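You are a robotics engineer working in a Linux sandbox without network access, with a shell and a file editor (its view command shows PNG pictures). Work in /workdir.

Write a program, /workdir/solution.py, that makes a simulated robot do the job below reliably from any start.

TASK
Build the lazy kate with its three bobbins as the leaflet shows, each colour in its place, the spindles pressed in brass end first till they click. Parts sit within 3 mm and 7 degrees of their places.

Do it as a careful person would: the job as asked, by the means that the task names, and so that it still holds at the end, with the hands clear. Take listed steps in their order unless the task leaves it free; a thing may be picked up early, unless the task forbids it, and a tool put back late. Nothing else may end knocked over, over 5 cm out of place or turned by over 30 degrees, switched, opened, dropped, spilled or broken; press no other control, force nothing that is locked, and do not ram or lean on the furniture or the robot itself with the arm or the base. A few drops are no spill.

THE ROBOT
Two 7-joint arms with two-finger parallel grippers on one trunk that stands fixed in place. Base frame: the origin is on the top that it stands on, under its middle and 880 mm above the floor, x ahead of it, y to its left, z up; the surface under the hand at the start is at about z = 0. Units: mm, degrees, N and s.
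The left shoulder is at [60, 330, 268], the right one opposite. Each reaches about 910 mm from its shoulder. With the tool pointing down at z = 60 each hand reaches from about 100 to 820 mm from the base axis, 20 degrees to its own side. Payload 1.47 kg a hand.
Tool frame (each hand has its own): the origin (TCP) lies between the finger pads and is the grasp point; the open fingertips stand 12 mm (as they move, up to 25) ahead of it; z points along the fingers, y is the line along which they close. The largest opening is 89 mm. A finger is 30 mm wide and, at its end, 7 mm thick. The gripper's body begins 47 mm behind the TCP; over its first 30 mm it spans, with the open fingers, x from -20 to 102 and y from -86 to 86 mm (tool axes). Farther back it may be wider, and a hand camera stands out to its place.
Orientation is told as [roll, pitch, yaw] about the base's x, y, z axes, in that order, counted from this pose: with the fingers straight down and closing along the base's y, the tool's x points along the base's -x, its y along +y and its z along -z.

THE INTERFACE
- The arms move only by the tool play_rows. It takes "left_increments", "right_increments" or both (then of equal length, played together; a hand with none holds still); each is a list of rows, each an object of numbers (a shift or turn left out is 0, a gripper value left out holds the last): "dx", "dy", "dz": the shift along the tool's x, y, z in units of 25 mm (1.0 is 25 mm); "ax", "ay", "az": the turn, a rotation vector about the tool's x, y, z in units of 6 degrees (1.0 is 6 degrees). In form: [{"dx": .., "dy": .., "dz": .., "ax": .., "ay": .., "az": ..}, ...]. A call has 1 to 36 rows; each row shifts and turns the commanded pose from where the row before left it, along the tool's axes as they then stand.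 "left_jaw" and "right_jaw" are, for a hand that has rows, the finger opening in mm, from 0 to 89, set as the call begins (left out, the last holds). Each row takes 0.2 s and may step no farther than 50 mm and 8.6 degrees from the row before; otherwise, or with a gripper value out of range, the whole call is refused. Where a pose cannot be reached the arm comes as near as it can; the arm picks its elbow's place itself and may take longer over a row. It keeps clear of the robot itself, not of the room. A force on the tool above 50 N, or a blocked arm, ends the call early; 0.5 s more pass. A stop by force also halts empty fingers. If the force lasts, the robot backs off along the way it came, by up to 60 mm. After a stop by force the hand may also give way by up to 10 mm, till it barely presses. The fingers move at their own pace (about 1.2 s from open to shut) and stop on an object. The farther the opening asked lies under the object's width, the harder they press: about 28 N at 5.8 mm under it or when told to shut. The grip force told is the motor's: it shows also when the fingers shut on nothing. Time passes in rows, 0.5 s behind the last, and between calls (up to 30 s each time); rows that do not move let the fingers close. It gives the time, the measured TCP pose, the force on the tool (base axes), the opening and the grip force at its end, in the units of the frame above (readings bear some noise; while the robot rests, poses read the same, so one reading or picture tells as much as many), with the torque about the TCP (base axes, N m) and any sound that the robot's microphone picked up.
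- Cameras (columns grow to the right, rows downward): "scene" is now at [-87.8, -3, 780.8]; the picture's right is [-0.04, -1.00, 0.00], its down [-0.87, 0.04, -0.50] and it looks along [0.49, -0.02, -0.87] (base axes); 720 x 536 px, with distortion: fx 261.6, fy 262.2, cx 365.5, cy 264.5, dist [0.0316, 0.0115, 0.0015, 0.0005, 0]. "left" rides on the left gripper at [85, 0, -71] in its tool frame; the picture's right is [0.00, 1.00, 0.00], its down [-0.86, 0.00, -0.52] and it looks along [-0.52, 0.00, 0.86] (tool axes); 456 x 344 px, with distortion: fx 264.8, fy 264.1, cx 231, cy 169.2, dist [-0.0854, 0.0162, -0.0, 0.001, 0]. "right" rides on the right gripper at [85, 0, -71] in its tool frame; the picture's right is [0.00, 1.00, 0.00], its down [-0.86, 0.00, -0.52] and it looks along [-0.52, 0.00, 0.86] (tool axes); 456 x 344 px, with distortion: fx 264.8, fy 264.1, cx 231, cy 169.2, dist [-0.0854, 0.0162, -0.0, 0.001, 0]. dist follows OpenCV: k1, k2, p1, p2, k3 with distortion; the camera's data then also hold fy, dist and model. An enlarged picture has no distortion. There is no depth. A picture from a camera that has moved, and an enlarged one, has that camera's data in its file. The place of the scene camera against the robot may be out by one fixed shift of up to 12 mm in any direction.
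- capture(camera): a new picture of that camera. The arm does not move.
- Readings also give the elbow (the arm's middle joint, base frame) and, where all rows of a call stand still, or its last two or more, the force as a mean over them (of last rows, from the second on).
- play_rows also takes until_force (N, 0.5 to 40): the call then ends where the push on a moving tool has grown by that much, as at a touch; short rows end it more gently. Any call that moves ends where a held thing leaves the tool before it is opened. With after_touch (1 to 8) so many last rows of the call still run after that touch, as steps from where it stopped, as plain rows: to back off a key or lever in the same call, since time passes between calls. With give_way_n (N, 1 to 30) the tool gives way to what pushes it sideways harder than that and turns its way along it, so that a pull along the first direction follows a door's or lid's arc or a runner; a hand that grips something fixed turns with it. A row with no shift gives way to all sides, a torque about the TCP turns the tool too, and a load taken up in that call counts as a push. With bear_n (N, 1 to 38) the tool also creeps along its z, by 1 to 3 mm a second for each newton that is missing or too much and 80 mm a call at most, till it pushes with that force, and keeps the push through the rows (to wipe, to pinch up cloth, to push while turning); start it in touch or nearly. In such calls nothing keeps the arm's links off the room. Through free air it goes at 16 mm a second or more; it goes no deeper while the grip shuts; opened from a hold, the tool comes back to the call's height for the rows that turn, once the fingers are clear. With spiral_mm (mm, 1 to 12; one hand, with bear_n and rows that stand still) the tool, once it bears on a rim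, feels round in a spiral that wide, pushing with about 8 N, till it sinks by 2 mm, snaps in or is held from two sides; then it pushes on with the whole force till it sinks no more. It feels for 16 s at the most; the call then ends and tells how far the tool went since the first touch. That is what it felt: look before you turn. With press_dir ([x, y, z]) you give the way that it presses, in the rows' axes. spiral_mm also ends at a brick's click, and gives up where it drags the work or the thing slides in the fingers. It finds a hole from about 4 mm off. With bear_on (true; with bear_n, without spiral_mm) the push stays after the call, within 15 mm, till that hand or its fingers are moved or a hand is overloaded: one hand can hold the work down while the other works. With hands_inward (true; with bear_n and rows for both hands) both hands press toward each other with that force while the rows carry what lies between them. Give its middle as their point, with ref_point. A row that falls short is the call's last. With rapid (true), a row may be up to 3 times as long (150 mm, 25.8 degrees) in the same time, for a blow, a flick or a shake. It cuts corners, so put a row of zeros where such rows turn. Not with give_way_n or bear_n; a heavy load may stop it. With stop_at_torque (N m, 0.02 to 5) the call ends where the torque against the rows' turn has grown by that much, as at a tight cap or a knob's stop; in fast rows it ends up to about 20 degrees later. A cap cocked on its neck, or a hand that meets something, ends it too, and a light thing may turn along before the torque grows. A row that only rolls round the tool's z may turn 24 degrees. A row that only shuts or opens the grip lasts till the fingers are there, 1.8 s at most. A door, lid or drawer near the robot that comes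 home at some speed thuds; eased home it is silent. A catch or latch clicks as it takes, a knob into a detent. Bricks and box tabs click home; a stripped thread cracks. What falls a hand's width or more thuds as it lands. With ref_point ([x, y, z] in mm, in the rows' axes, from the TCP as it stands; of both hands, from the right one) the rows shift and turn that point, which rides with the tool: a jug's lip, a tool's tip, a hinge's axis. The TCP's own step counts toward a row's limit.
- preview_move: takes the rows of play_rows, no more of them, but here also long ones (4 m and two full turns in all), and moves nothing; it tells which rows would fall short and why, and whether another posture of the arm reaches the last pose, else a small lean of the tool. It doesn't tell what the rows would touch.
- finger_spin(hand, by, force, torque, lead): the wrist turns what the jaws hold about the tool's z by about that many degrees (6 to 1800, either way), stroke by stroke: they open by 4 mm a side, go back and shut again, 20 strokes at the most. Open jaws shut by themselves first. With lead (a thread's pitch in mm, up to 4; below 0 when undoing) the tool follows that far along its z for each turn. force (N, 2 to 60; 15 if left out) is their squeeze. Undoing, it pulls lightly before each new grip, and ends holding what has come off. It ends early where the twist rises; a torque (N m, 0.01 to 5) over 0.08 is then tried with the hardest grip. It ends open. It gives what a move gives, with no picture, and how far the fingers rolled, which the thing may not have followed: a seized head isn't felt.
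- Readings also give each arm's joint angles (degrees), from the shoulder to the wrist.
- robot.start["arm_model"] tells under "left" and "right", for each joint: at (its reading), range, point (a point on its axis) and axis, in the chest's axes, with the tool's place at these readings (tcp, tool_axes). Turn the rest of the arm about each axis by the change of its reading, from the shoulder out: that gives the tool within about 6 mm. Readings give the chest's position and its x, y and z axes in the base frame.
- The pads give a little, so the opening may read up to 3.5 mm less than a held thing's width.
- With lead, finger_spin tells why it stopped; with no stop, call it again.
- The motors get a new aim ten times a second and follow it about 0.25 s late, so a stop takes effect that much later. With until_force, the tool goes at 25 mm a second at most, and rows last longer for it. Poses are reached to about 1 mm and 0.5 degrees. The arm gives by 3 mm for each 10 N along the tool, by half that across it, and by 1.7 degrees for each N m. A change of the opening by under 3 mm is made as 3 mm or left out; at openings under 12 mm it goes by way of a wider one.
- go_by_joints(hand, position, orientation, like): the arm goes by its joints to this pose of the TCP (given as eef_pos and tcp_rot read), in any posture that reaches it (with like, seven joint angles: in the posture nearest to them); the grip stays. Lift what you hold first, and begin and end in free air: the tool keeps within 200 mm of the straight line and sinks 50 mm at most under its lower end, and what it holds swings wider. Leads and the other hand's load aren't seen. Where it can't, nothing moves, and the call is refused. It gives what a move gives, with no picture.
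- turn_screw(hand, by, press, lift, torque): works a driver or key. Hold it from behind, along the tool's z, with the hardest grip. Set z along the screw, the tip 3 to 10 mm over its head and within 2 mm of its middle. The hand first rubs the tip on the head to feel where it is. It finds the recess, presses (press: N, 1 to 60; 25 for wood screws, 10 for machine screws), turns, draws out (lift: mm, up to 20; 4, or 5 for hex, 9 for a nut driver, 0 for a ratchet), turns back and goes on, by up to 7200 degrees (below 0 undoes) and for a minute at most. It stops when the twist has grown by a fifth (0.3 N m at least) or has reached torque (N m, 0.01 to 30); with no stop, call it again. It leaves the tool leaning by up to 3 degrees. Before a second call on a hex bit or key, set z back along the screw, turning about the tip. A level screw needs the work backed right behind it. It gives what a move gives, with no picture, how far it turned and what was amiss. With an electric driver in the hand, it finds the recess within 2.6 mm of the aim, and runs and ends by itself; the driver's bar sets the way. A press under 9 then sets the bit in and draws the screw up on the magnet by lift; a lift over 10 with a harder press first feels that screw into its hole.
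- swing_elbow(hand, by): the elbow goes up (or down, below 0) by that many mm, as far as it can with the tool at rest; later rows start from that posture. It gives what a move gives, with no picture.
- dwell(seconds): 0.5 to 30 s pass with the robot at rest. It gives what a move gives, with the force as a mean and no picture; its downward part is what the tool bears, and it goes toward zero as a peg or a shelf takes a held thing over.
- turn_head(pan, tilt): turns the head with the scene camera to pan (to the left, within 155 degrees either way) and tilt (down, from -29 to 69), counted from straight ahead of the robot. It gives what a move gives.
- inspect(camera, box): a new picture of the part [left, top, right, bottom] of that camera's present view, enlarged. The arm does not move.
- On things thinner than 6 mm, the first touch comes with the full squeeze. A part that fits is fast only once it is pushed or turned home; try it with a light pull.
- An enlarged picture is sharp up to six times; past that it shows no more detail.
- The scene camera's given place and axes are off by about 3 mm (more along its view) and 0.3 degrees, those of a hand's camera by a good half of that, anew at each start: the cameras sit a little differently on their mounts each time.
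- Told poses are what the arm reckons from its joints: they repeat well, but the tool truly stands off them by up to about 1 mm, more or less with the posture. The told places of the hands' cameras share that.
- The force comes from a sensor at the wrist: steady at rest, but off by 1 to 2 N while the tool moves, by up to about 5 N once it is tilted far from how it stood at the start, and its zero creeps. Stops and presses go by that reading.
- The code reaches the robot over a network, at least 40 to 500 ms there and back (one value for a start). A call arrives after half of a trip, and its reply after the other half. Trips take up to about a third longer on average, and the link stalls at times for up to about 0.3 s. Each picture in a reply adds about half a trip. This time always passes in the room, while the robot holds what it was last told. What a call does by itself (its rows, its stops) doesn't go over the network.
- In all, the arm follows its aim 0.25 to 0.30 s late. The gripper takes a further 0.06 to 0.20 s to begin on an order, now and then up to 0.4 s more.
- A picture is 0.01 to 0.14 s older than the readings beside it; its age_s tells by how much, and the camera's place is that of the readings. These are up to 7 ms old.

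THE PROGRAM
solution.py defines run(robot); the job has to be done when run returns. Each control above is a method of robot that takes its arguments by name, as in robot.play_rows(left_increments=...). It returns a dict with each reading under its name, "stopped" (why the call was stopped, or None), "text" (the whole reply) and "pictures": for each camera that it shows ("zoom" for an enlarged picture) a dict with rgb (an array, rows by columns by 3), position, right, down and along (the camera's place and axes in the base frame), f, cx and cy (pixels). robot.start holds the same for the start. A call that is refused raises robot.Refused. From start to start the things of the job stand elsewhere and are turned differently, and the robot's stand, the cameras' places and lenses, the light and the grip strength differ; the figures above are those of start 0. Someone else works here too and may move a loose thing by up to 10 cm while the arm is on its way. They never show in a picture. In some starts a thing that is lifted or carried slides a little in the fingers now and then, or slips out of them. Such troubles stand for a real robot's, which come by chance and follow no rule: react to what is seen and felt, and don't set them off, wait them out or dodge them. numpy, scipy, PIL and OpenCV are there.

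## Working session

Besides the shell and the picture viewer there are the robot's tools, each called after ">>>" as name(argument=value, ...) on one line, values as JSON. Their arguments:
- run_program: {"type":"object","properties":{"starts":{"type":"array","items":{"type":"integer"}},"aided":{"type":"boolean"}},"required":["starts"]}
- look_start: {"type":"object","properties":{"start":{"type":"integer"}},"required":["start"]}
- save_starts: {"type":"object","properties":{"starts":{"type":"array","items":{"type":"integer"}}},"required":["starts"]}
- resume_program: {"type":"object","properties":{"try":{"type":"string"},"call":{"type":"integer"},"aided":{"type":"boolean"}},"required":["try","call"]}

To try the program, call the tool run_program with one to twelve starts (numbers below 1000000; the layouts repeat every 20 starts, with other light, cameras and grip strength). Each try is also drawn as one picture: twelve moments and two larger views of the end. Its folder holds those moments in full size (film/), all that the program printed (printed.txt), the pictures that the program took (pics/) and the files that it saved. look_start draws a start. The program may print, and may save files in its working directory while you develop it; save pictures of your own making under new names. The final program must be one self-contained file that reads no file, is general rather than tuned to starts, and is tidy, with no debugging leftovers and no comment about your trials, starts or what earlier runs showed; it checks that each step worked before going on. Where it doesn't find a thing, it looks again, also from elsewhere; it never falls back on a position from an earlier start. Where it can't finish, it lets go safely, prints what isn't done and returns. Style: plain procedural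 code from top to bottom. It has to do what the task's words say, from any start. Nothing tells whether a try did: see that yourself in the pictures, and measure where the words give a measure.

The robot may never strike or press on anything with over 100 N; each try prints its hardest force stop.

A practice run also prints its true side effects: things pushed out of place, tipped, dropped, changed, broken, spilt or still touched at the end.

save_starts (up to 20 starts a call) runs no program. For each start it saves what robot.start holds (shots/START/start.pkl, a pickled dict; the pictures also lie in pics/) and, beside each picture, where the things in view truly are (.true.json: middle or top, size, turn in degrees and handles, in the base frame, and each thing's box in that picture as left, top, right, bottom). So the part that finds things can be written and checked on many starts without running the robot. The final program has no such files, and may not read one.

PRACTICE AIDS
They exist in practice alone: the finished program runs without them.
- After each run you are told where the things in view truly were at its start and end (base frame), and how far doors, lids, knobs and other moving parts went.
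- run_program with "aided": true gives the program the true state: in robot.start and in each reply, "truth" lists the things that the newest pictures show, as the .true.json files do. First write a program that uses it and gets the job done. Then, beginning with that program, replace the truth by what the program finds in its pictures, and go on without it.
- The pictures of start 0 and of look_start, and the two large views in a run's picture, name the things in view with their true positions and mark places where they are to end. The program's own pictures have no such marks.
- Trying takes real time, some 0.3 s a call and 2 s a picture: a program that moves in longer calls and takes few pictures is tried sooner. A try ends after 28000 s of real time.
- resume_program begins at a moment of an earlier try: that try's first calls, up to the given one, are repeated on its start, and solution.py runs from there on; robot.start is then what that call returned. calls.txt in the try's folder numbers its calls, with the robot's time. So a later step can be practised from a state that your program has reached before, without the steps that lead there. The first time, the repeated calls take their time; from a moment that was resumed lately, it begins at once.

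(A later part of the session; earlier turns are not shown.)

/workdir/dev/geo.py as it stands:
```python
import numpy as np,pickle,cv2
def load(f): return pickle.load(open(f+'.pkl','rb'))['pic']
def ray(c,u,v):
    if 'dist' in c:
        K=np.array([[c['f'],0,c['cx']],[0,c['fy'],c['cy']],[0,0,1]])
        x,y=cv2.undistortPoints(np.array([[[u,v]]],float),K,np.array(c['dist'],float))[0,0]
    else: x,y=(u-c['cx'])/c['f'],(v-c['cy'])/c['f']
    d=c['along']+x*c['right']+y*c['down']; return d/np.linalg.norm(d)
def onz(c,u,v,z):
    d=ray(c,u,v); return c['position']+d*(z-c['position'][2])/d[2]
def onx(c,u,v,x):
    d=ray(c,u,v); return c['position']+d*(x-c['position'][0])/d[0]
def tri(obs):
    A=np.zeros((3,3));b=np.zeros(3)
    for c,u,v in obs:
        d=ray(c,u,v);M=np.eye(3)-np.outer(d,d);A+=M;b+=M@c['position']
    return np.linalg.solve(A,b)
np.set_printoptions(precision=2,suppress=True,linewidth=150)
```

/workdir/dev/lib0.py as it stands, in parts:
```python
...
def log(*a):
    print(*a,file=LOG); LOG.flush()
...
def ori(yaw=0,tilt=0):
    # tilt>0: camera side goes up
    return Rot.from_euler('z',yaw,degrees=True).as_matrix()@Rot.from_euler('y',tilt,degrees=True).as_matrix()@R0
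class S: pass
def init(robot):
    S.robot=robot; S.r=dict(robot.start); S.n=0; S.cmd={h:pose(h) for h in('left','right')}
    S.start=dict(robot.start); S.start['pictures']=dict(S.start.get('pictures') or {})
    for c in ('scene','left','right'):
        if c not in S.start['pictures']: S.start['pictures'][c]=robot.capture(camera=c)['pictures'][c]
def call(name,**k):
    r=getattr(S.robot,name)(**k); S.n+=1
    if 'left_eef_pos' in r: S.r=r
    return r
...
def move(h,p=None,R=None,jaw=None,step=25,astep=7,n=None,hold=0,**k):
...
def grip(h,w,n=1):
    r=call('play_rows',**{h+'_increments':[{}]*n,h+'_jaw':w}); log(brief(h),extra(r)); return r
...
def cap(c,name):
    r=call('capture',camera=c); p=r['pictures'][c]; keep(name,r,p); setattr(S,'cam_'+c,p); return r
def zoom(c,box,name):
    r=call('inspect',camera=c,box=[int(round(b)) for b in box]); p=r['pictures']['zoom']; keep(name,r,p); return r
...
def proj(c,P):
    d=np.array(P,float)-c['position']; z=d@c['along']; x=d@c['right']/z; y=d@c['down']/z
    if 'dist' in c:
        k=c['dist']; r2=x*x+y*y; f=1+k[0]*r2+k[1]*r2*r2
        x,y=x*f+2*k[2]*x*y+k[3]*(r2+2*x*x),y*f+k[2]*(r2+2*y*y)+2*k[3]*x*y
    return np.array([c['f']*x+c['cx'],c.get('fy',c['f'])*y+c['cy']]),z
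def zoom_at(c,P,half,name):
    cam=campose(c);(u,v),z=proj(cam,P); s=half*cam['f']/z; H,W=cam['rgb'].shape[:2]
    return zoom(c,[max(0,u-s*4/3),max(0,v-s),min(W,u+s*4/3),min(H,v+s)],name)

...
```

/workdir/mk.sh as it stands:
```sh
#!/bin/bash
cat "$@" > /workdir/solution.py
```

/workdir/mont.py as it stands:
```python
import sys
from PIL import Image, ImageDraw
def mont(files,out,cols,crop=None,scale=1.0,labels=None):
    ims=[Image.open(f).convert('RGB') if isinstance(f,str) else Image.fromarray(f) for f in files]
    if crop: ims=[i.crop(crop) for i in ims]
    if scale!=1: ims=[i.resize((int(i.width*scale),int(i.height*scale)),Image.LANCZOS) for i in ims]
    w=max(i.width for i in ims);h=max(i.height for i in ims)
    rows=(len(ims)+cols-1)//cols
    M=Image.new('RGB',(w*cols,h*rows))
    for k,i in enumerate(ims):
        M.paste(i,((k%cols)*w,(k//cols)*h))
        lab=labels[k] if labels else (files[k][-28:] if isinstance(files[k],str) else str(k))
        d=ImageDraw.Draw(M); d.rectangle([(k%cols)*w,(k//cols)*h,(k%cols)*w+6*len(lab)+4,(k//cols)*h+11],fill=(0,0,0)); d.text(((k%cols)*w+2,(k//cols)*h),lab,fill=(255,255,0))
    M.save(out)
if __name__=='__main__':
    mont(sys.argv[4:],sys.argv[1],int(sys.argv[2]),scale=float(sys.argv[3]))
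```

```bash
cd /workdir/runs/010_start0; sed -n '1,/job core2/p' log.txt | grep -vE '^(left_|right_|chest|head|t:)' | sed -E 's/M=.*w=/w=/; s/ left//' | cut -c1-260; sed -n '/job core2/,$p' log.txt | grep -E 'job|bottom|heard|hand|g=[12][0-9]\.[0-9] st= \[' | sed -E 's/M=.*w=/w=/; s/ right//; s/st=.*(err)/STOP \1/' | cut -c1-200; python3 -c "
import sys;sys.path.insert(0,'/workdir')
from mont import mont
from PIL import Image
import numpy as np
fs='ly0 ly_scene ly1 ly2 ly_scene2 disc0_heldz v1 v1z bar_held knob0_heldz post0 post_scene post1 post2 done_scene'.split()
mont([np.array(Image.open(f+'.png').resize((400,300))) for f in fs],'/workdir/m1.png',4,labels=fs)"
```

```text
# job lying
#1 t=323.3 p=[448.8, 107.0, 171.6] r=[0.2, -20.3, 4.8] F=[0.3, 0.4, -0.2] w=36.5 g=0.0 st= err [ 0.3 -0.5  0.5] []
#3 t=325.5 p=[486.9, 111.4, 67.0] r=[-0.1, -19.9, 5.4] F=[0.3, 0.3, 0.0] w=36.5 g=0.1 st= err [ 0.9  0.6 -0.7] []
#4 t=327.8 p=[498.9, 111.6, 30.7] r=[-0.1, -19.8, 4.9] F=[0.4, 0.3, 0.1] w=36.5 g=0.1 st= err [-0.7 -0.4  0.6] []
#6 t=329.9 p=[498.7, 111.7, 30.7] r=[-0.1, -19.8, 4.9] F=[0.4, 0.4, 0.2] w=22.0 g=28.0 st= []
#7 t=332.3 p=[437.8, 106.9, 199.2] r=[0.3, -20.1, 4.6] F=[0.3, 0.1, -0.3] w=22.0 g=28.4 st= err [-0.5  0.3 -0.1] []
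#9 t=335.3 p=[379.6, 229.9, 259.1] r=[-0.3, 0.3, 60.2] F=[0.1, 0.0, -0.2] w=22.0 g=28.2 st= err [-0.4 -0.1 -0.9] []
left hand would fall short: row 1 (row 1: joint 4 at its end (1 is at the shoulder); short by 16.0 mm and 15.0 degrees; another posture of the arm reaches the last pose)
#11 t=339.3 p=[328.0, 243.1, 199.3] r=[-12.1, 58.9, 109.3] F=[1.0, -0.2, -0.5] w=22.0 g=28.0 st= err [10.7 -2.5 11.8] ['left hand out of reach, approached as far as the arm can: row 13 (row 13: joint 4 at its end (1 is at the shoulder); short by 7.0 mm and 7.0
left hand out of reach, approached as far as the arm can: row 13 (row 13: joint 4 at its end (1 is at the shoulder); short by 7.0 mm and 7.0 degrees)
left joints allow a turn about the tool's z of: [130.0, -220.0]
#12 t=340.3 p=[327.8, 243.1, 199.2] r=[-12.1, 58.9, 109.3] F=[0.6, 0.0, -0.5] w=22.0 g=28.3 st= err [ 10.5  -2.5 101.7] ["left hand out of reach, approached as far as the arm can: row 1 (row 1: the arm would meet the robot's body; short by 20.0 mm and 3.0 degr
#13 t=348.2 p=[327.9, 243.1, 199.2] r=[-12.1, 58.9, 109.3] F=[0.8, 0.1, -0.6] w=22.0 g=28.2 st= err [ 10.6  -2.5 116.7] []
#14 t=349.8 p=[327.9, 243.1, 199.2] r=[-12.1, 58.9, 109.3] F=[0.8, 0.0, -0.5] w=22.0 g=28.1 st= err [ 10.6  -2.5 116.7] []
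#17 t=352.1 p=[327.9, 243.1, 199.2] r=[-12.1, 58.9, 109.3] F=[0.6, 0.1, -0.3] w=40.0 g=0.2 st= ['heard: thud']
#18 t=353.1 p=[325.2, 249.0, 201.4] r=[-11.0, 60.4, 111.1] F=[0.7, 0.1, -0.3] w=40.0 g=0.0 st= err [ 33.5 -37.3 -18.3] ['left hand out of reach, approached as far as the arm can: row 1 (row 1: joint 2, 4 at its end (1 is at the shoulder); short by 14.0 mm and 
#19 t=354.1 p=[324.9, 248.0, 213.8] r=[-10.2, 61.2, 112.2] F=[0.5, 0.0, -0.3] w=40.0 g=0.0 st= err [  -0.3   -1.  -107.6] ['left hand out of reach, approached as far as the arm can: row 1 (row 1: joint 2, 4 at its end (1 is at the shoulder); short by 12.0 mm a
#20 t=357.2 p=[329.9, 230.0, 260.5] r=[-0.3, 0.2, 60.2] F=[0.1, 0.1, -0.2] w=40.0 g=0.1 st= err [-0.1  0.   0.5] []
# job core2
# job core2
#24 t=366.1 left p=[329.9, 229.6, 88.6] r=[0.2, -0.2, -0.2] F=[0.1, 0.0, 0.0] w=21.5 g=27.4 st= []
#30 t=375.0 left p=[265.5, 50.7, 225.9] r=[-0.2, 0.2, 55.0] F=[0.2, 0.4, 0.1] w=21.2 g=27.0 STOP err [ 0.   0.2 95. ] []
bottom at 148.96995565764934
bottom at 148.96995565764934
#31 t=376.4 left p=[265.7, 50.7, 225.9] r=[-0.1, 0.2, 55.0] F=[0.3, 0.2, -0.1] w=31.2 g=0.1 st= ['heard: thud']
# job disc0
#37 t=390.1 p=[355.2, -225.0, 35.1] r=[0.1, -0.2, -0.4] F=[-0.1, 0.1, -0.1] w=56.0 g=27.1 st= []
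#43 t=400.2 p=[265.5, -119.1, 155.0] r=[0.1, 0.0, -54.9] F=[-0.3, 0.2, -0.3] w=56.0 g=27.0 STOP err [0.  0.4 5. ] []
bottom at 131.95002253344163
#44 t=402.7 p=[266.0, -119.0, 154.9] r=[0.2, 0.0, -54.9] F=[-0.5, 0.3, -0.2] w=56.0 g=27.5 STOP err [ 0.5  0.5 13.9] []
bottom at 131.85002253344163
# job disc1
#51 t=416.0 p=[355.5, -313.0, 35.8] r=[-0.1, -0.4, 0.0] F=[-0.1, 0.4, -0.1] w=56.0 g=27.5 st= []
#58 t=427.7 p=[265.7, -34.3, 155.6] r=[-0.2, 0.0, -55.1] F=[-0.2, 0.1, 0.2] w=56.0 g=27.6 STOP err [0.2 0.2 5.6] []
bottom at 132.55002253344162
#59 t=430.2 p=[265.8, -33.7, 155.5] r=[-0.2, 0.0, -55.1] F=[-0.2, 0.5, 0.1] w=56.0 g=27.3 STOP err [ 0.3  0.8 14.5] []
bottom at 132.45002253344163
# job disc2
#66 t=445.0 p=[340.1, -439.7, 34.9] r=[0.0, 0.0, -20.0] F=[-0.2, 0.3, -0.5] w=55.5 g=27.2 st= []
bottom at 127.05002253344162
bottom at 117.65002253344161
# job bar
#85 t=479.8 p=[435.0, -14.8, 38.0] r=[0.2, 0.2, -90.1] F=[-0.1, 0.2, -0.5] w=24.0 g=27.5 st= []
#94 t=491.8 p=[266.0, -34.2, 175.8] r=[0.3, 0.0, -90.0] F=[-0.7, -0.2, 1.2] w=24.0 g=27.3 STOP err [0.5 0.3 9.4] []
bottom at 149.4254684532409
#95 t=494.1 p=[266.0, -34.1, 175.8] r=[0.3, 0.0, -90.0] F=[0.0, 0.3, 0.3] w=24.0 g=27.2 STOP err [ 0.5  0.4 18.4] []
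bottom at 149.4254684532409
# job knob0
#102 t=508.5 p=[389.4, 7.0, 38.8] r=[-0.1, 0.2, 0.1] F=[0.1, 0.6, -0.8] w=23.5 g=27.6 st= []
#112 t=522.8 p=[266.0, -119.5, 185.8] r=[0.5, 0.1, -54.9] F=[-0.3, 0.3, -1.0] w=23.5 g=26.7 STOP err [0.5 0.  8.9] []
bottom at 158.9254684532409
#113 t=525.9 p=[266.5, -119.2, 185.6] r=[0.1, 0.0, -55.0] F=[-0.2, 0.5, 0.1] w=23.5 g=26.9 STOP err [ 1.   0.3 17.7] []
bottom at 158.9254684532409
# job knob1
#121 t=543.0 left p=[347.0, 130.6, 39.5] r=[-0.5, 0.1, 0.1] F=[0.0, 0.5, -0.1] w=22.5 g=27.5 st= []
#128 t=552.8 left p=[265.1, -34.9, 187.3] r=[0.2, -0.1, 54.9] F=[0.2, 0.7, 0.7] w=22.5 g=27.0 STOP err [-0.4 -0.4 10.4] []
bottom at 160.4254684532409
#129 t=555.5 left p=[265.2, -35.2, 186.6] r=[0.2, -0.1, 54.9] F=[0.1, 1.0, -0.1] w=22.5 g=27.3 STOP err [-0.3 -0.7 18.7] []
bottom at 159.8254684532409
# job knob2
#136 t=568.2 left p=[191.1, 120.6, 39.0] r=[0.1, -0.1, 90.1] F=[0.3, 0.3, 0.0] w=23.2 g=27.2 st= []
#143 t=577.8 left p=[265.5, 50.7, 186.7] r=[-0.1, -0.1, 54.8] F=[0.2, -0.4, -0.4] w=22.5 g=25.1 STOP err [0.  0.2 9.8] []
bottom at 159.8254684532409
#144 t=580.6 left p=[265.7, 50.5, 185.6] r=[0.1, 0.4, 55.2] F=[-0.1, 0.3, 0.6] w=22.5 g=24.7 STOP err [ 0.2  0.  17.7] []
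bottom at 158.7254684532409
# job post
#153 t=597.6 p=[435.3, -340.0, 91.9] r=[0.2, -0.2, 0.1] F=[0.2, 0.2, -0.4] w=20.0 g=27.2 st= []
#162 t=613.0 p=[202.7, -33.8, 102.8] r=[0.0, -0.3, -0.1] F=[-0.5, 0.1, 0.2] w=20.0 g=27.3 STOP err [-0.8  0.7 17.8] []
#163 t=615.9 p=[203.3, -33.8, 102.3] r=[0.1, -0.6, -0.1] F=[-1.3, 0.4, 0.0] w=20.0 g=27.4 STOP err [-0.2  0.7 22.3] []
```

View /workdir/m1.png

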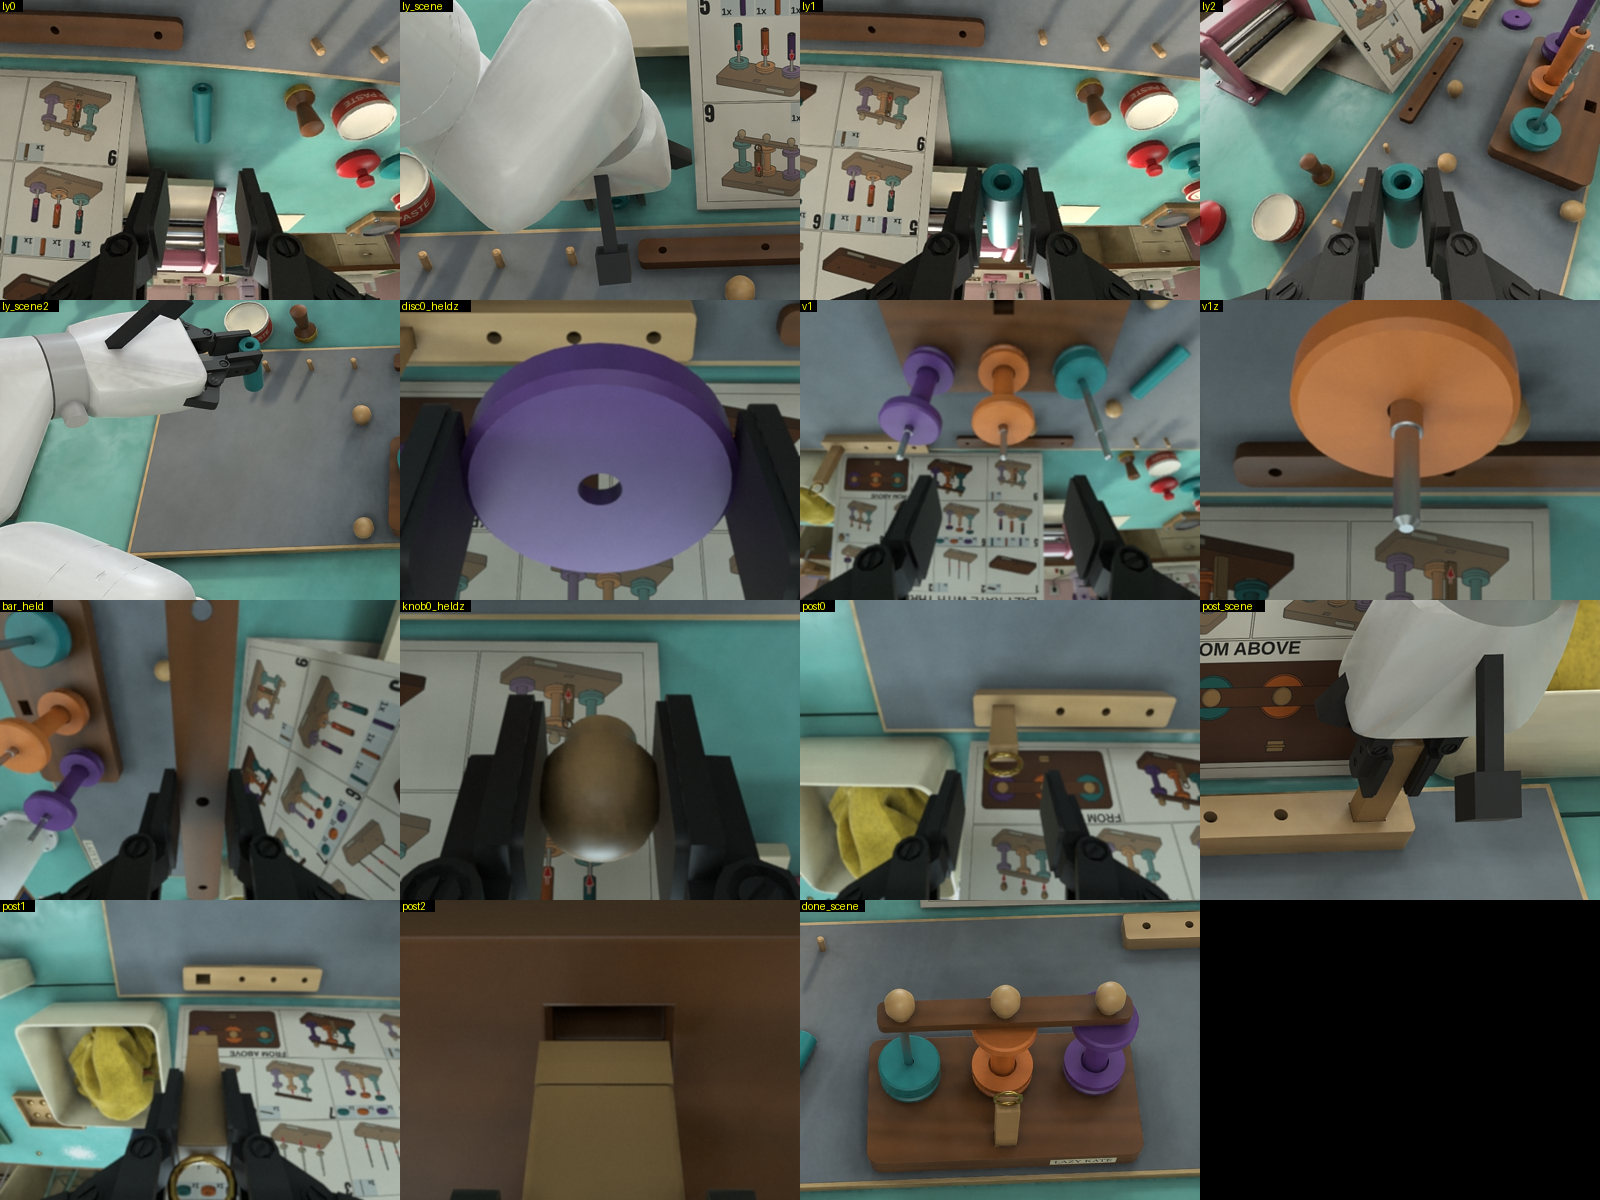

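```bash
cd /workdir
cat > dev/e6.py <<'E'
def run(robot):
    init(robot)
    like={'left':[47,-44,-37,128,-25,90,-161],'right':[55,-45,-50,128,-33,90,-161]}
    for h,s in(('left',1),('right',-1)):
        try:
            r=call('go_by_joints',hand=h,position=[330,400*s,340],orientation=[0,0,0],like=like[h]); log(r['text'])
        except robot.Refused as e: log('refused',e)
    call('turn_head',pan=0,tilt=58)
    r=cap('scene','full')
    c=S.cam_scene
    P=np.array([proj(c,[x,y,0])[0] for x in(140,620) for y in(-640,620)])
    u0,u1=P[:,0].min(),P[:,0].max(); v0,v1=P[:,1].min(),P[:,1].max(); w=(u1-u0)/3
    for i in range(3): zoom('scene',[u0+i*w-3,v0,u0+(i+1)*w+3,v1],f'tile{i}')
    zoom_at('scene',[560,-130,130],230,'leaf')
    if abs(robot.start['left_eef_pos'][1]-126.1)<.2 and abs(robot.start['left_eef_pos'][0]-370.7)<.2:
        move('right',[330,-120,330],ori(0),jaw=24)
        move('left',[330,120,330],ori(-60,-40))
        move('left',[330,120,380],ori(-90,-60))
        cap('left','side'); zoom_at('left',[330,-120,380],110,'sidez')
        move('right',[330,-120,330],ori(-90))
        zoom_at('left',[330,-120,380],110,'frontz')
        grip('right',66)
        zoom_at('left',[330,-120,380],110,'frontz2')
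E
./mk.sh dev/lib0.py dev/e6.py
```

```text
(no output)
```

>>> run_program(starts=[0,26,27], aided=true)

```text
start 0: the program ran to its end; ended at 22 s after 17 calls; force stops 0; side effects: none; picture: runs/011_start0/film.png
truly, at the start (base frame, mm): felt brake pad middle [381.0, 72.0, 16.0], turned 70.0 degrees; bobbin pulley middle [279.0, 355.0, 20.0], turned -90.0 degrees; bobbin core middle [534.0, 115.0, 10.0], turned -85.0 degrees; bobbin end disc middle [340.0, -440.0, 18.0], turned -105.0 degrees; spindle knob middle [347.0, 130.0, 26.0], turned 70.0 degrees; felt brake pad middle [276.0, -256.0, 16.0], turned 98.0 degrees; bobbin pulley middle [363.0, 269.0, 20.0], turned 88.0 degrees; bobbin core middle [395.0, -47.0, 52.0], turned -101.0 degrees; bobbin end disc middle [355.0, -313.0, 18.0], turned -90.0 degrees; spindle knob middle [191.0, 121.0, 26.0], turned -124.0 degrees; felt brake pad middle [339.0, -96.0, 16.0], turned -80.0 degrees; bobbin pulley middle [268.0, 214.0, 20.0], turned -171.0 degrees; bobbin core middle [431.0, 370.0, 52.0], turned 31.0 degrees; bobbin end disc middle [355.0, -225.0, 18.0], turned -90.0 degrees; spindle knob middle [389.0, 7.0, 26.0], turned -87.0 degrees; top bar middle [435.0, -15.0, 17.0], turned -90.0 degrees
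truly, at the end (base frame, mm): felt brake pad middle [381.0, 72.0, 16.0], turned 70.0 degrees; bobbin pulley middle [279.0, 355.0, 20.0], turned -90.0 degrees; bobbin core middle [534.0, 115.0, 10.0], turned -85.0 degrees; bobbin end disc middle [340.0, -440.0, 18.0], turned -105.0 degrees; spindle knob middle [347.0, 130.0, 26.0], turned 70.0 degrees; felt brake pad middle [276.0, -256.0, 16.0], turned 98.0 degrees; bobbin pulley middle [363.0, 269.0, 20.0], turned 88.0 degrees; bobbin core middle [395.0, -47.0, 52.0], turned -101.0 degrees; bobbin end disc middle [355.0, -313.0, 18.0], turned -90.0 degrees; spindle knob middle [191.0, 121.0, 26.0], turned -124.0 degrees; felt brake pad middle [339.0, -96.0, 16.0], turned -80.0 degrees; bobbin pulley middle [268.0, 214.0, 20.0], turned -171.0 degrees; bobbin core middle [431.0, 370.0, 52.0], turned 31.0 degrees; bobbin end disc middle [355.0, -225.0, 18.0], turned -90.0 degrees; spindle knob middle [389.0, 7.0, 26.0], turned -87.0 degrees; top bar middle [435.0, -15.0, 17.0], turned -90.0 degrees

start 26: the program ran to its end; ended at 9 s after 8 calls; force stops 0; side effects: none; picture: runs/011_start26/film.png
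truly, at the start (base frame, mm): felt brake pad middle [176.0, 241.0, 16.0], turned 169.0 degrees; bobbin pulley middle [355.0, 343.0, 20.0], turned -90.0 degrees; bobbin core middle [370.0, 400.0, 52.0], turned -176.0 degrees; bobbin end disc middle [329.0, -317.0, 18.0], turned 45.0 degrees; spindle knob middle [276.0, 405.0, 26.0], turned -151.0 degrees; felt brake pad middle [365.0, 100.0, 16.0], turned -90.0 degrees; bobbin pulley middle [397.0, 478.0, 20.0], turned -165.0 degrees; bobbin core middle [283.0, 358.0, 52.0], turned -33.0 degrees; bobbin end disc middle [327.0, -192.0, 18.0], turned -30.0 degrees; spindle knob middle [338.0, -10.0, 26.0], turned -172.0 degrees; felt brake pad middle [365.0, 35.0, 16.0], turned -90.0 degrees; bobbin pulley middle [355.0, 255.0, 20.0], turned -90.0 degrees; bobbin core middle [263.0, 274.0, 52.0], turned 98.0 degrees; bobbin end disc middle [433.0, -338.0, 18.0], turned -91.0 degrees; spindle knob middle [202.0, -99.0, 26.0], turned -83.0 degrees; top bar middle [435.0, 85.0, 17.0], turned -90.0 degrees
truly, at the end (base frame, mm): felt brake pad middle [176.0, 241.0, 16.0], turned 169.0 degrees; bobbin pulley middle [355.0, 343.0, 20.0], turned -90.0 degrees; bobbin core middle [370.0, 400.0, 52.0], turned -176.0 degrees; bobbin end disc middle [329.0, -317.0, 18.0], turned 45.0 degrees; spindle knob middle [276.0, 405.0, 26.0], turned -151.0 degrees; felt brake pad middle [365.0, 100.0, 16.0], turned -90.0 degrees; bobbin pulley middle [397.0, 478.0, 20.0], turned -165.0 degrees; bobbin core middle [283.0, 358.0, 52.0], turned -33.0 degrees; bobbin end disc middle [327.0, -192.0, 18.0], turned -30.0 degrees; spindle knob middle [338.0, -10.0, 26.0], turned -172.0 degrees; felt brake pad middle [365.0, 35.0,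 16.0], turned -90.0 degrees; bobbin pulley middle [355.0, 255.0, 20.0], turned -90.0 degrees; bobbin core middle [263.0, 274.0, 52.0], turned 98.0 degrees; bobbin end disc middle [433.0, -338.0, 18.0], turned -91.0 degrees; spindle knob middle [202.0, -99.0, 26.0], turned -83.0 degrees; top bar middle [435.0, 85.0, 17.0], turned -90.0 degrees

start 27: the program ran to its end; ended at 6 s after 8 calls; force stops 0; side effects: none; picture: runs/011_start27/film.png
truly, at the start (base frame, mm): felt brake pad middle [295.0, 218.0, 16.0], turned -163.0 degrees; bobbin pulley middle [335.0, 125.0, 20.0], turned -2.0 degrees; bobbin core middle [390.0, 132.0, 52.0], turned 35.0 degrees; bobbin end disc middle [333.0, -567.0, 18.0], turned -25.0 degrees; spindle knob middle [417.0, 238.0, 26.0], turned -69.0 degrees; felt brake pad middle [350.0, -40.0, 16.0], turned -162.0 degrees; bobbin pulley middle [355.0, 231.0, 20.0], turned -90.0 degrees; bobbin core middle [194.0, 23.0, 52.0], turned -95.0 degrees; bobbin end disc middle [424.0, -533.0, 18.0], turned 127.0 degrees; spindle knob middle [347.0, -235.0, 26.0], turned 135.0 degrees; felt brake pad middle [478.0, 64.0, 11.0], turned -150.0 degrees; bobbin pulley middle [375.0, 314.0, 17.0], turned -132.0 degrees; bobbin core middle [336.0, 10.0, 52.0], turned -70.0 degrees; bobbin end disc middle [371.0, -340.0, 18.0], turned 89.0 degrees; spindle knob middle [341.0, -129.0, 26.0], turned -76.0 degrees; top bar middle [435.0, -115.0, 17.0], turned -90.0 degrees
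truly, at the end (base frame, mm): felt brake pad middle [295.0, 218.0, 16.0], turned -163.0 degrees; bobbin pulley middle [335.0, 125.0, 20.0], turned -2.0 degrees; bobbin core middle [390.0, 132.0, 52.0], turned 35.0 degrees; bobbin end disc middle [333.0, -567.0, 18.0], turned -25.0 degrees; spindle knob middle [417.0, 238.0, 26.0], turned -69.0 degrees; felt brake pad middle [350.0, -40.0, 16.0], turned -162.0 degrees; bobbin pulley middle [355.0, 231.0, 20.0], turned -90.0 degrees; bobbin core middle [194.0, 23.0, 52.0], turned -95.0 degrees; bobbin end disc middle [424.0, -533.0, 18.0], turned 127.0 degrees; spindle knob middle [347.0, -235.0, 26.0], turned 135.0 degrees; felt brake pad middle [478.0, 64.0, 11.0], turned -150.0 degrees; bobbin pulley middle [375.0, 314.0, 17.0], turned -132.0 degrees; bobbin core middle [336.0, 10.0, 52.0], turned -70.0 degrees; bobbin end disc middle [371.0, -340.0, 18.0], turned 89.0 degrees; spindle knob middle [341.0, -129.0, 26.0], turned -76.0 degrees; top bar middle [435.0, -115.0, 17.0], turned -90.0 degrees
```

```bash
cd /workdir/runs/011_start0; grep -E "joint angles|refused" log.txt ../011_start26/log.txt | cut -c1-150; python3 -c "
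import sys;sys.path.insert(0,'/workdir')
from mont import mont
from PIL import Image
import numpy as np
fs='sidez frontz frontz2 ../011_start26/tile0 ../011_start26/tile1 ../011_start26/tile2 ../011_start26/full leaf ../011_start27/tile2'.split()
mont([np.array(Image.open(f+'.png').resize((456,344))) for f in fs],'/workdir/m1.png',3,labels=fs)"
```

```text
log.txt:left_joint angles: [46.4, -54.6, -35.2, 130.2, -28.3, 97.3, -160.0]
log.txt:right_joint angles: [81.3, -28.4, -48.6, 121.7, -21.3, 78.7, -139.3]
log.txt:left_joint angles: [46.6, -54.3, -35.2, 130.1, -28.2, 97.4, -160.0]
log.txt:right_joint angles: [59.4, -62.2, -38.8, 128.7, -34.6, 104.1, -150.8]
../011_start26/log.txt:left_joint angles: [43.6, -52.7, -34.2, 130.2, -26.7, 96.3, -161.9]
../011_start26/log.txt:right_joint angles: [28.4, 4.8, 9.1, 94.8, -0.8, 80.5, -142.5]
../011_start26/log.txt:left_joint angles: [43.6, -52.7, -34.2, 130.3, -26.7, 96.3, -162.0]
../011_start26/log.txt:right_joint angles: [47.6, -55.2, -35.6, 130.3, -28.9, 97.9, -159.2]
```

View /workdir/m1.png

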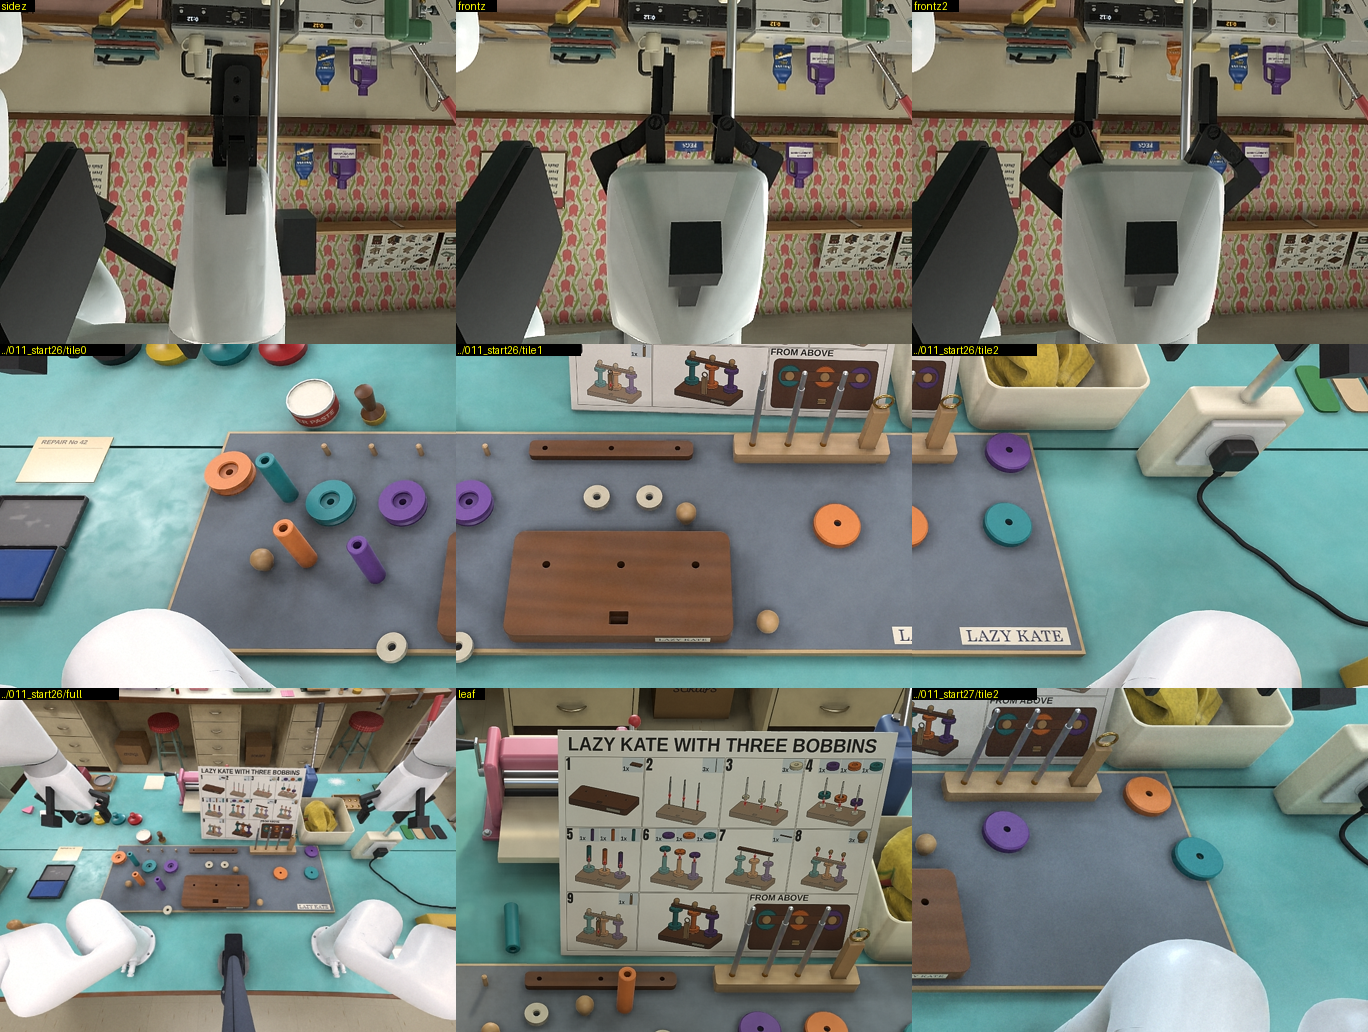

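```bash
cd /workdir/runs/011_start0; python3 - <<'E'
import sys; sys.path.insert(0,'/workdir/dev')
from geo import *
from PIL import Image
def ony(c,u,v,y):
    d=ray(c,u,v); return c['position']+d*(y-c['position'][1])/d[1]
c=load('sidez'); sy=c['rgb'].shape[0]/344
for n,(u,v),dy in [('tip',(213,55),19),('tip2',(261,55),19),('padback',(213,115),19),('body0',(190,163),30),('body1',(268,165),30),('box a',(277,210),12),('box b',(315,210),12),('box c',(315,274),12),('body end',(170,330),30),('body end',(284,330),30)]:
    print(n,ony(c,u,v*sy,-120+dy)-[330,-120,330])
for f,pts in [('frontz',[(198,55),(217,55),(196,75),(193,115),(135,155),(150,180),(152,185),(312,185),(325,155),(287,115),(277,75),(255,57)]),('frontz2',[(188,60),(165,75),(163,120),(110,175),(150,215),(348,175),(283,65),(305,80)])]:
    c=load(f)
    print(f,[tuple(np.round((ony(c,u,v*sy,-120+8)-[330,-120,330])[[0,2]]).astype(int).tolist()) for u,v in pts])
# leaflet
a=load('leaf'); k=a['rgb'].shape[1]/456
print('bottom',onz(a,106*k,266*k,0),onz(a,400*k,270*k,0))
r=load('../005_start0/rack_full'); 
print('top corners',tri([(a,102*k,42*k),(load('../008_start0/pad2_held'),0,0)]) if 0 else '')
for n,pa,pr in [('TL',(102,42),(438,289)),('TR',(439,45),(140,293)),('BL',(106,266),(449,82))]:
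    print(n,tri([(a,pa[0]*k,pa[1]*k),(r,*pr)]))
E
```

```text
tip [-15.72  19.   -24.52]
tip2 [ 15.33  19.   -25.6 ]
padback [-14.51  19.    14.31]
body0 [-27.5  30.   43.6]
body1 [20.23 30.   44.84]
box a [28.95 12.   76.26]
box b [54.38 12.   76.63]
box c [ 54.96  12.   118.1 ]
body end [-35.62  30.   141.36]
body end [ 32.24  30.   144.84]
frontz [(-26, -24), (-14, -25), (-27, -11), (-28, 16), (-63, 42), (-54, 58), (-52, 61), (52, 62), (61, 41), (34, 15), (27, -12), (12, -24)]
frontz2 [(-33, -21), (-47, -10), (-47, 19), (-78, 54), (-53, 80), (77, 55), (31, -19), (46, -9)]
bottom [496.43  36.51   0.  ] [ 488.63 -388.18    0.  ]
top corners 
TL [611.    45.74 272.71]
TR [ 632.18 -373.26  267.23]
BL [490.06  36.92   5.52]
```

>>> save_starts(starts=[20,21,22,23,24,25,26,27,28,29,30,31,32,33,34,35,36,37,38,39])

```text
shots/20: start.pkl, pics/000_scene.true.json, pics/000_right.true.json, pics/000_left.true.json
shots/21: start.pkl, pics/000_scene.true.json, pics/000_right.true.json, pics/000_left.true.json
shots/22: start.pkl, pics/000_scene.true.json, pics/000_right.true.json, pics/000_left.true.json
shots/23: start.pkl, pics/000_scene.true.json, pics/000_right.true.json, pics/000_left.true.json
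shots/24: start.pkl, pics/000_scene.true.json, pics/000_right.true.json, pics/000_left.true.json
shots/25: start.pkl, pics/000_scene.true.json, pics/000_right.true.json, pics/000_left.true.json
shots/26: start.pkl, pics/000_scene.true.json, pics/000_right.true.json, pics/000_left.true.json
shots/27: start.pkl, pics/000_scene.true.json, pics/000_right.true.json, pics/000_left.true.json
shots/28: start.pkl, pics/000_scene.true.json, pics/000_right.true.json, pics/000_left.true.json
shots/29: start.pkl, pics/000_scene.true.json, pics/000_right.true.json, pics/000_left.true.json
shots/30: start.pkl, pics/000_scene.true.json, pics/000_right.true.json, pics/000_left.true.json
shots/31: start.pkl, pics/000_scene.true.json, pics/000_right.true.json, pics/000_left.true.json
shots/32: start.pkl, pics/000_scene.true.json, pics/000_right.true.json, pics/000_left.true.json
shots/33: start.pkl, pics/000_scene.true.json, pics/000_right.true.json, pics/000_left.true.json
shots/34: start.pkl, pics/000_scene.true.json, pics/000_right.true.json, pics/000_left.true.json
shots/35: start.pkl, pics/000_scene.true.json, pics/000_right.true.json, pics/000_left.true.json
shots/36: start.pkl, pics/000_scene.true.json, pics/000_right.true.json, pics/000_left.true.json
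shots/37: start.pkl, pics/000_scene.true.json, pics/000_right.true.json, pics/000_left.true.json
shots/38: start.pkl, pics/000_scene.true.json, pics/000_right.true.json, pics/000_left.true.json
shots/39: start.pkl, pics/000_scene.true.json, pics/000_right.true.json, pics/000_left.true.json
```

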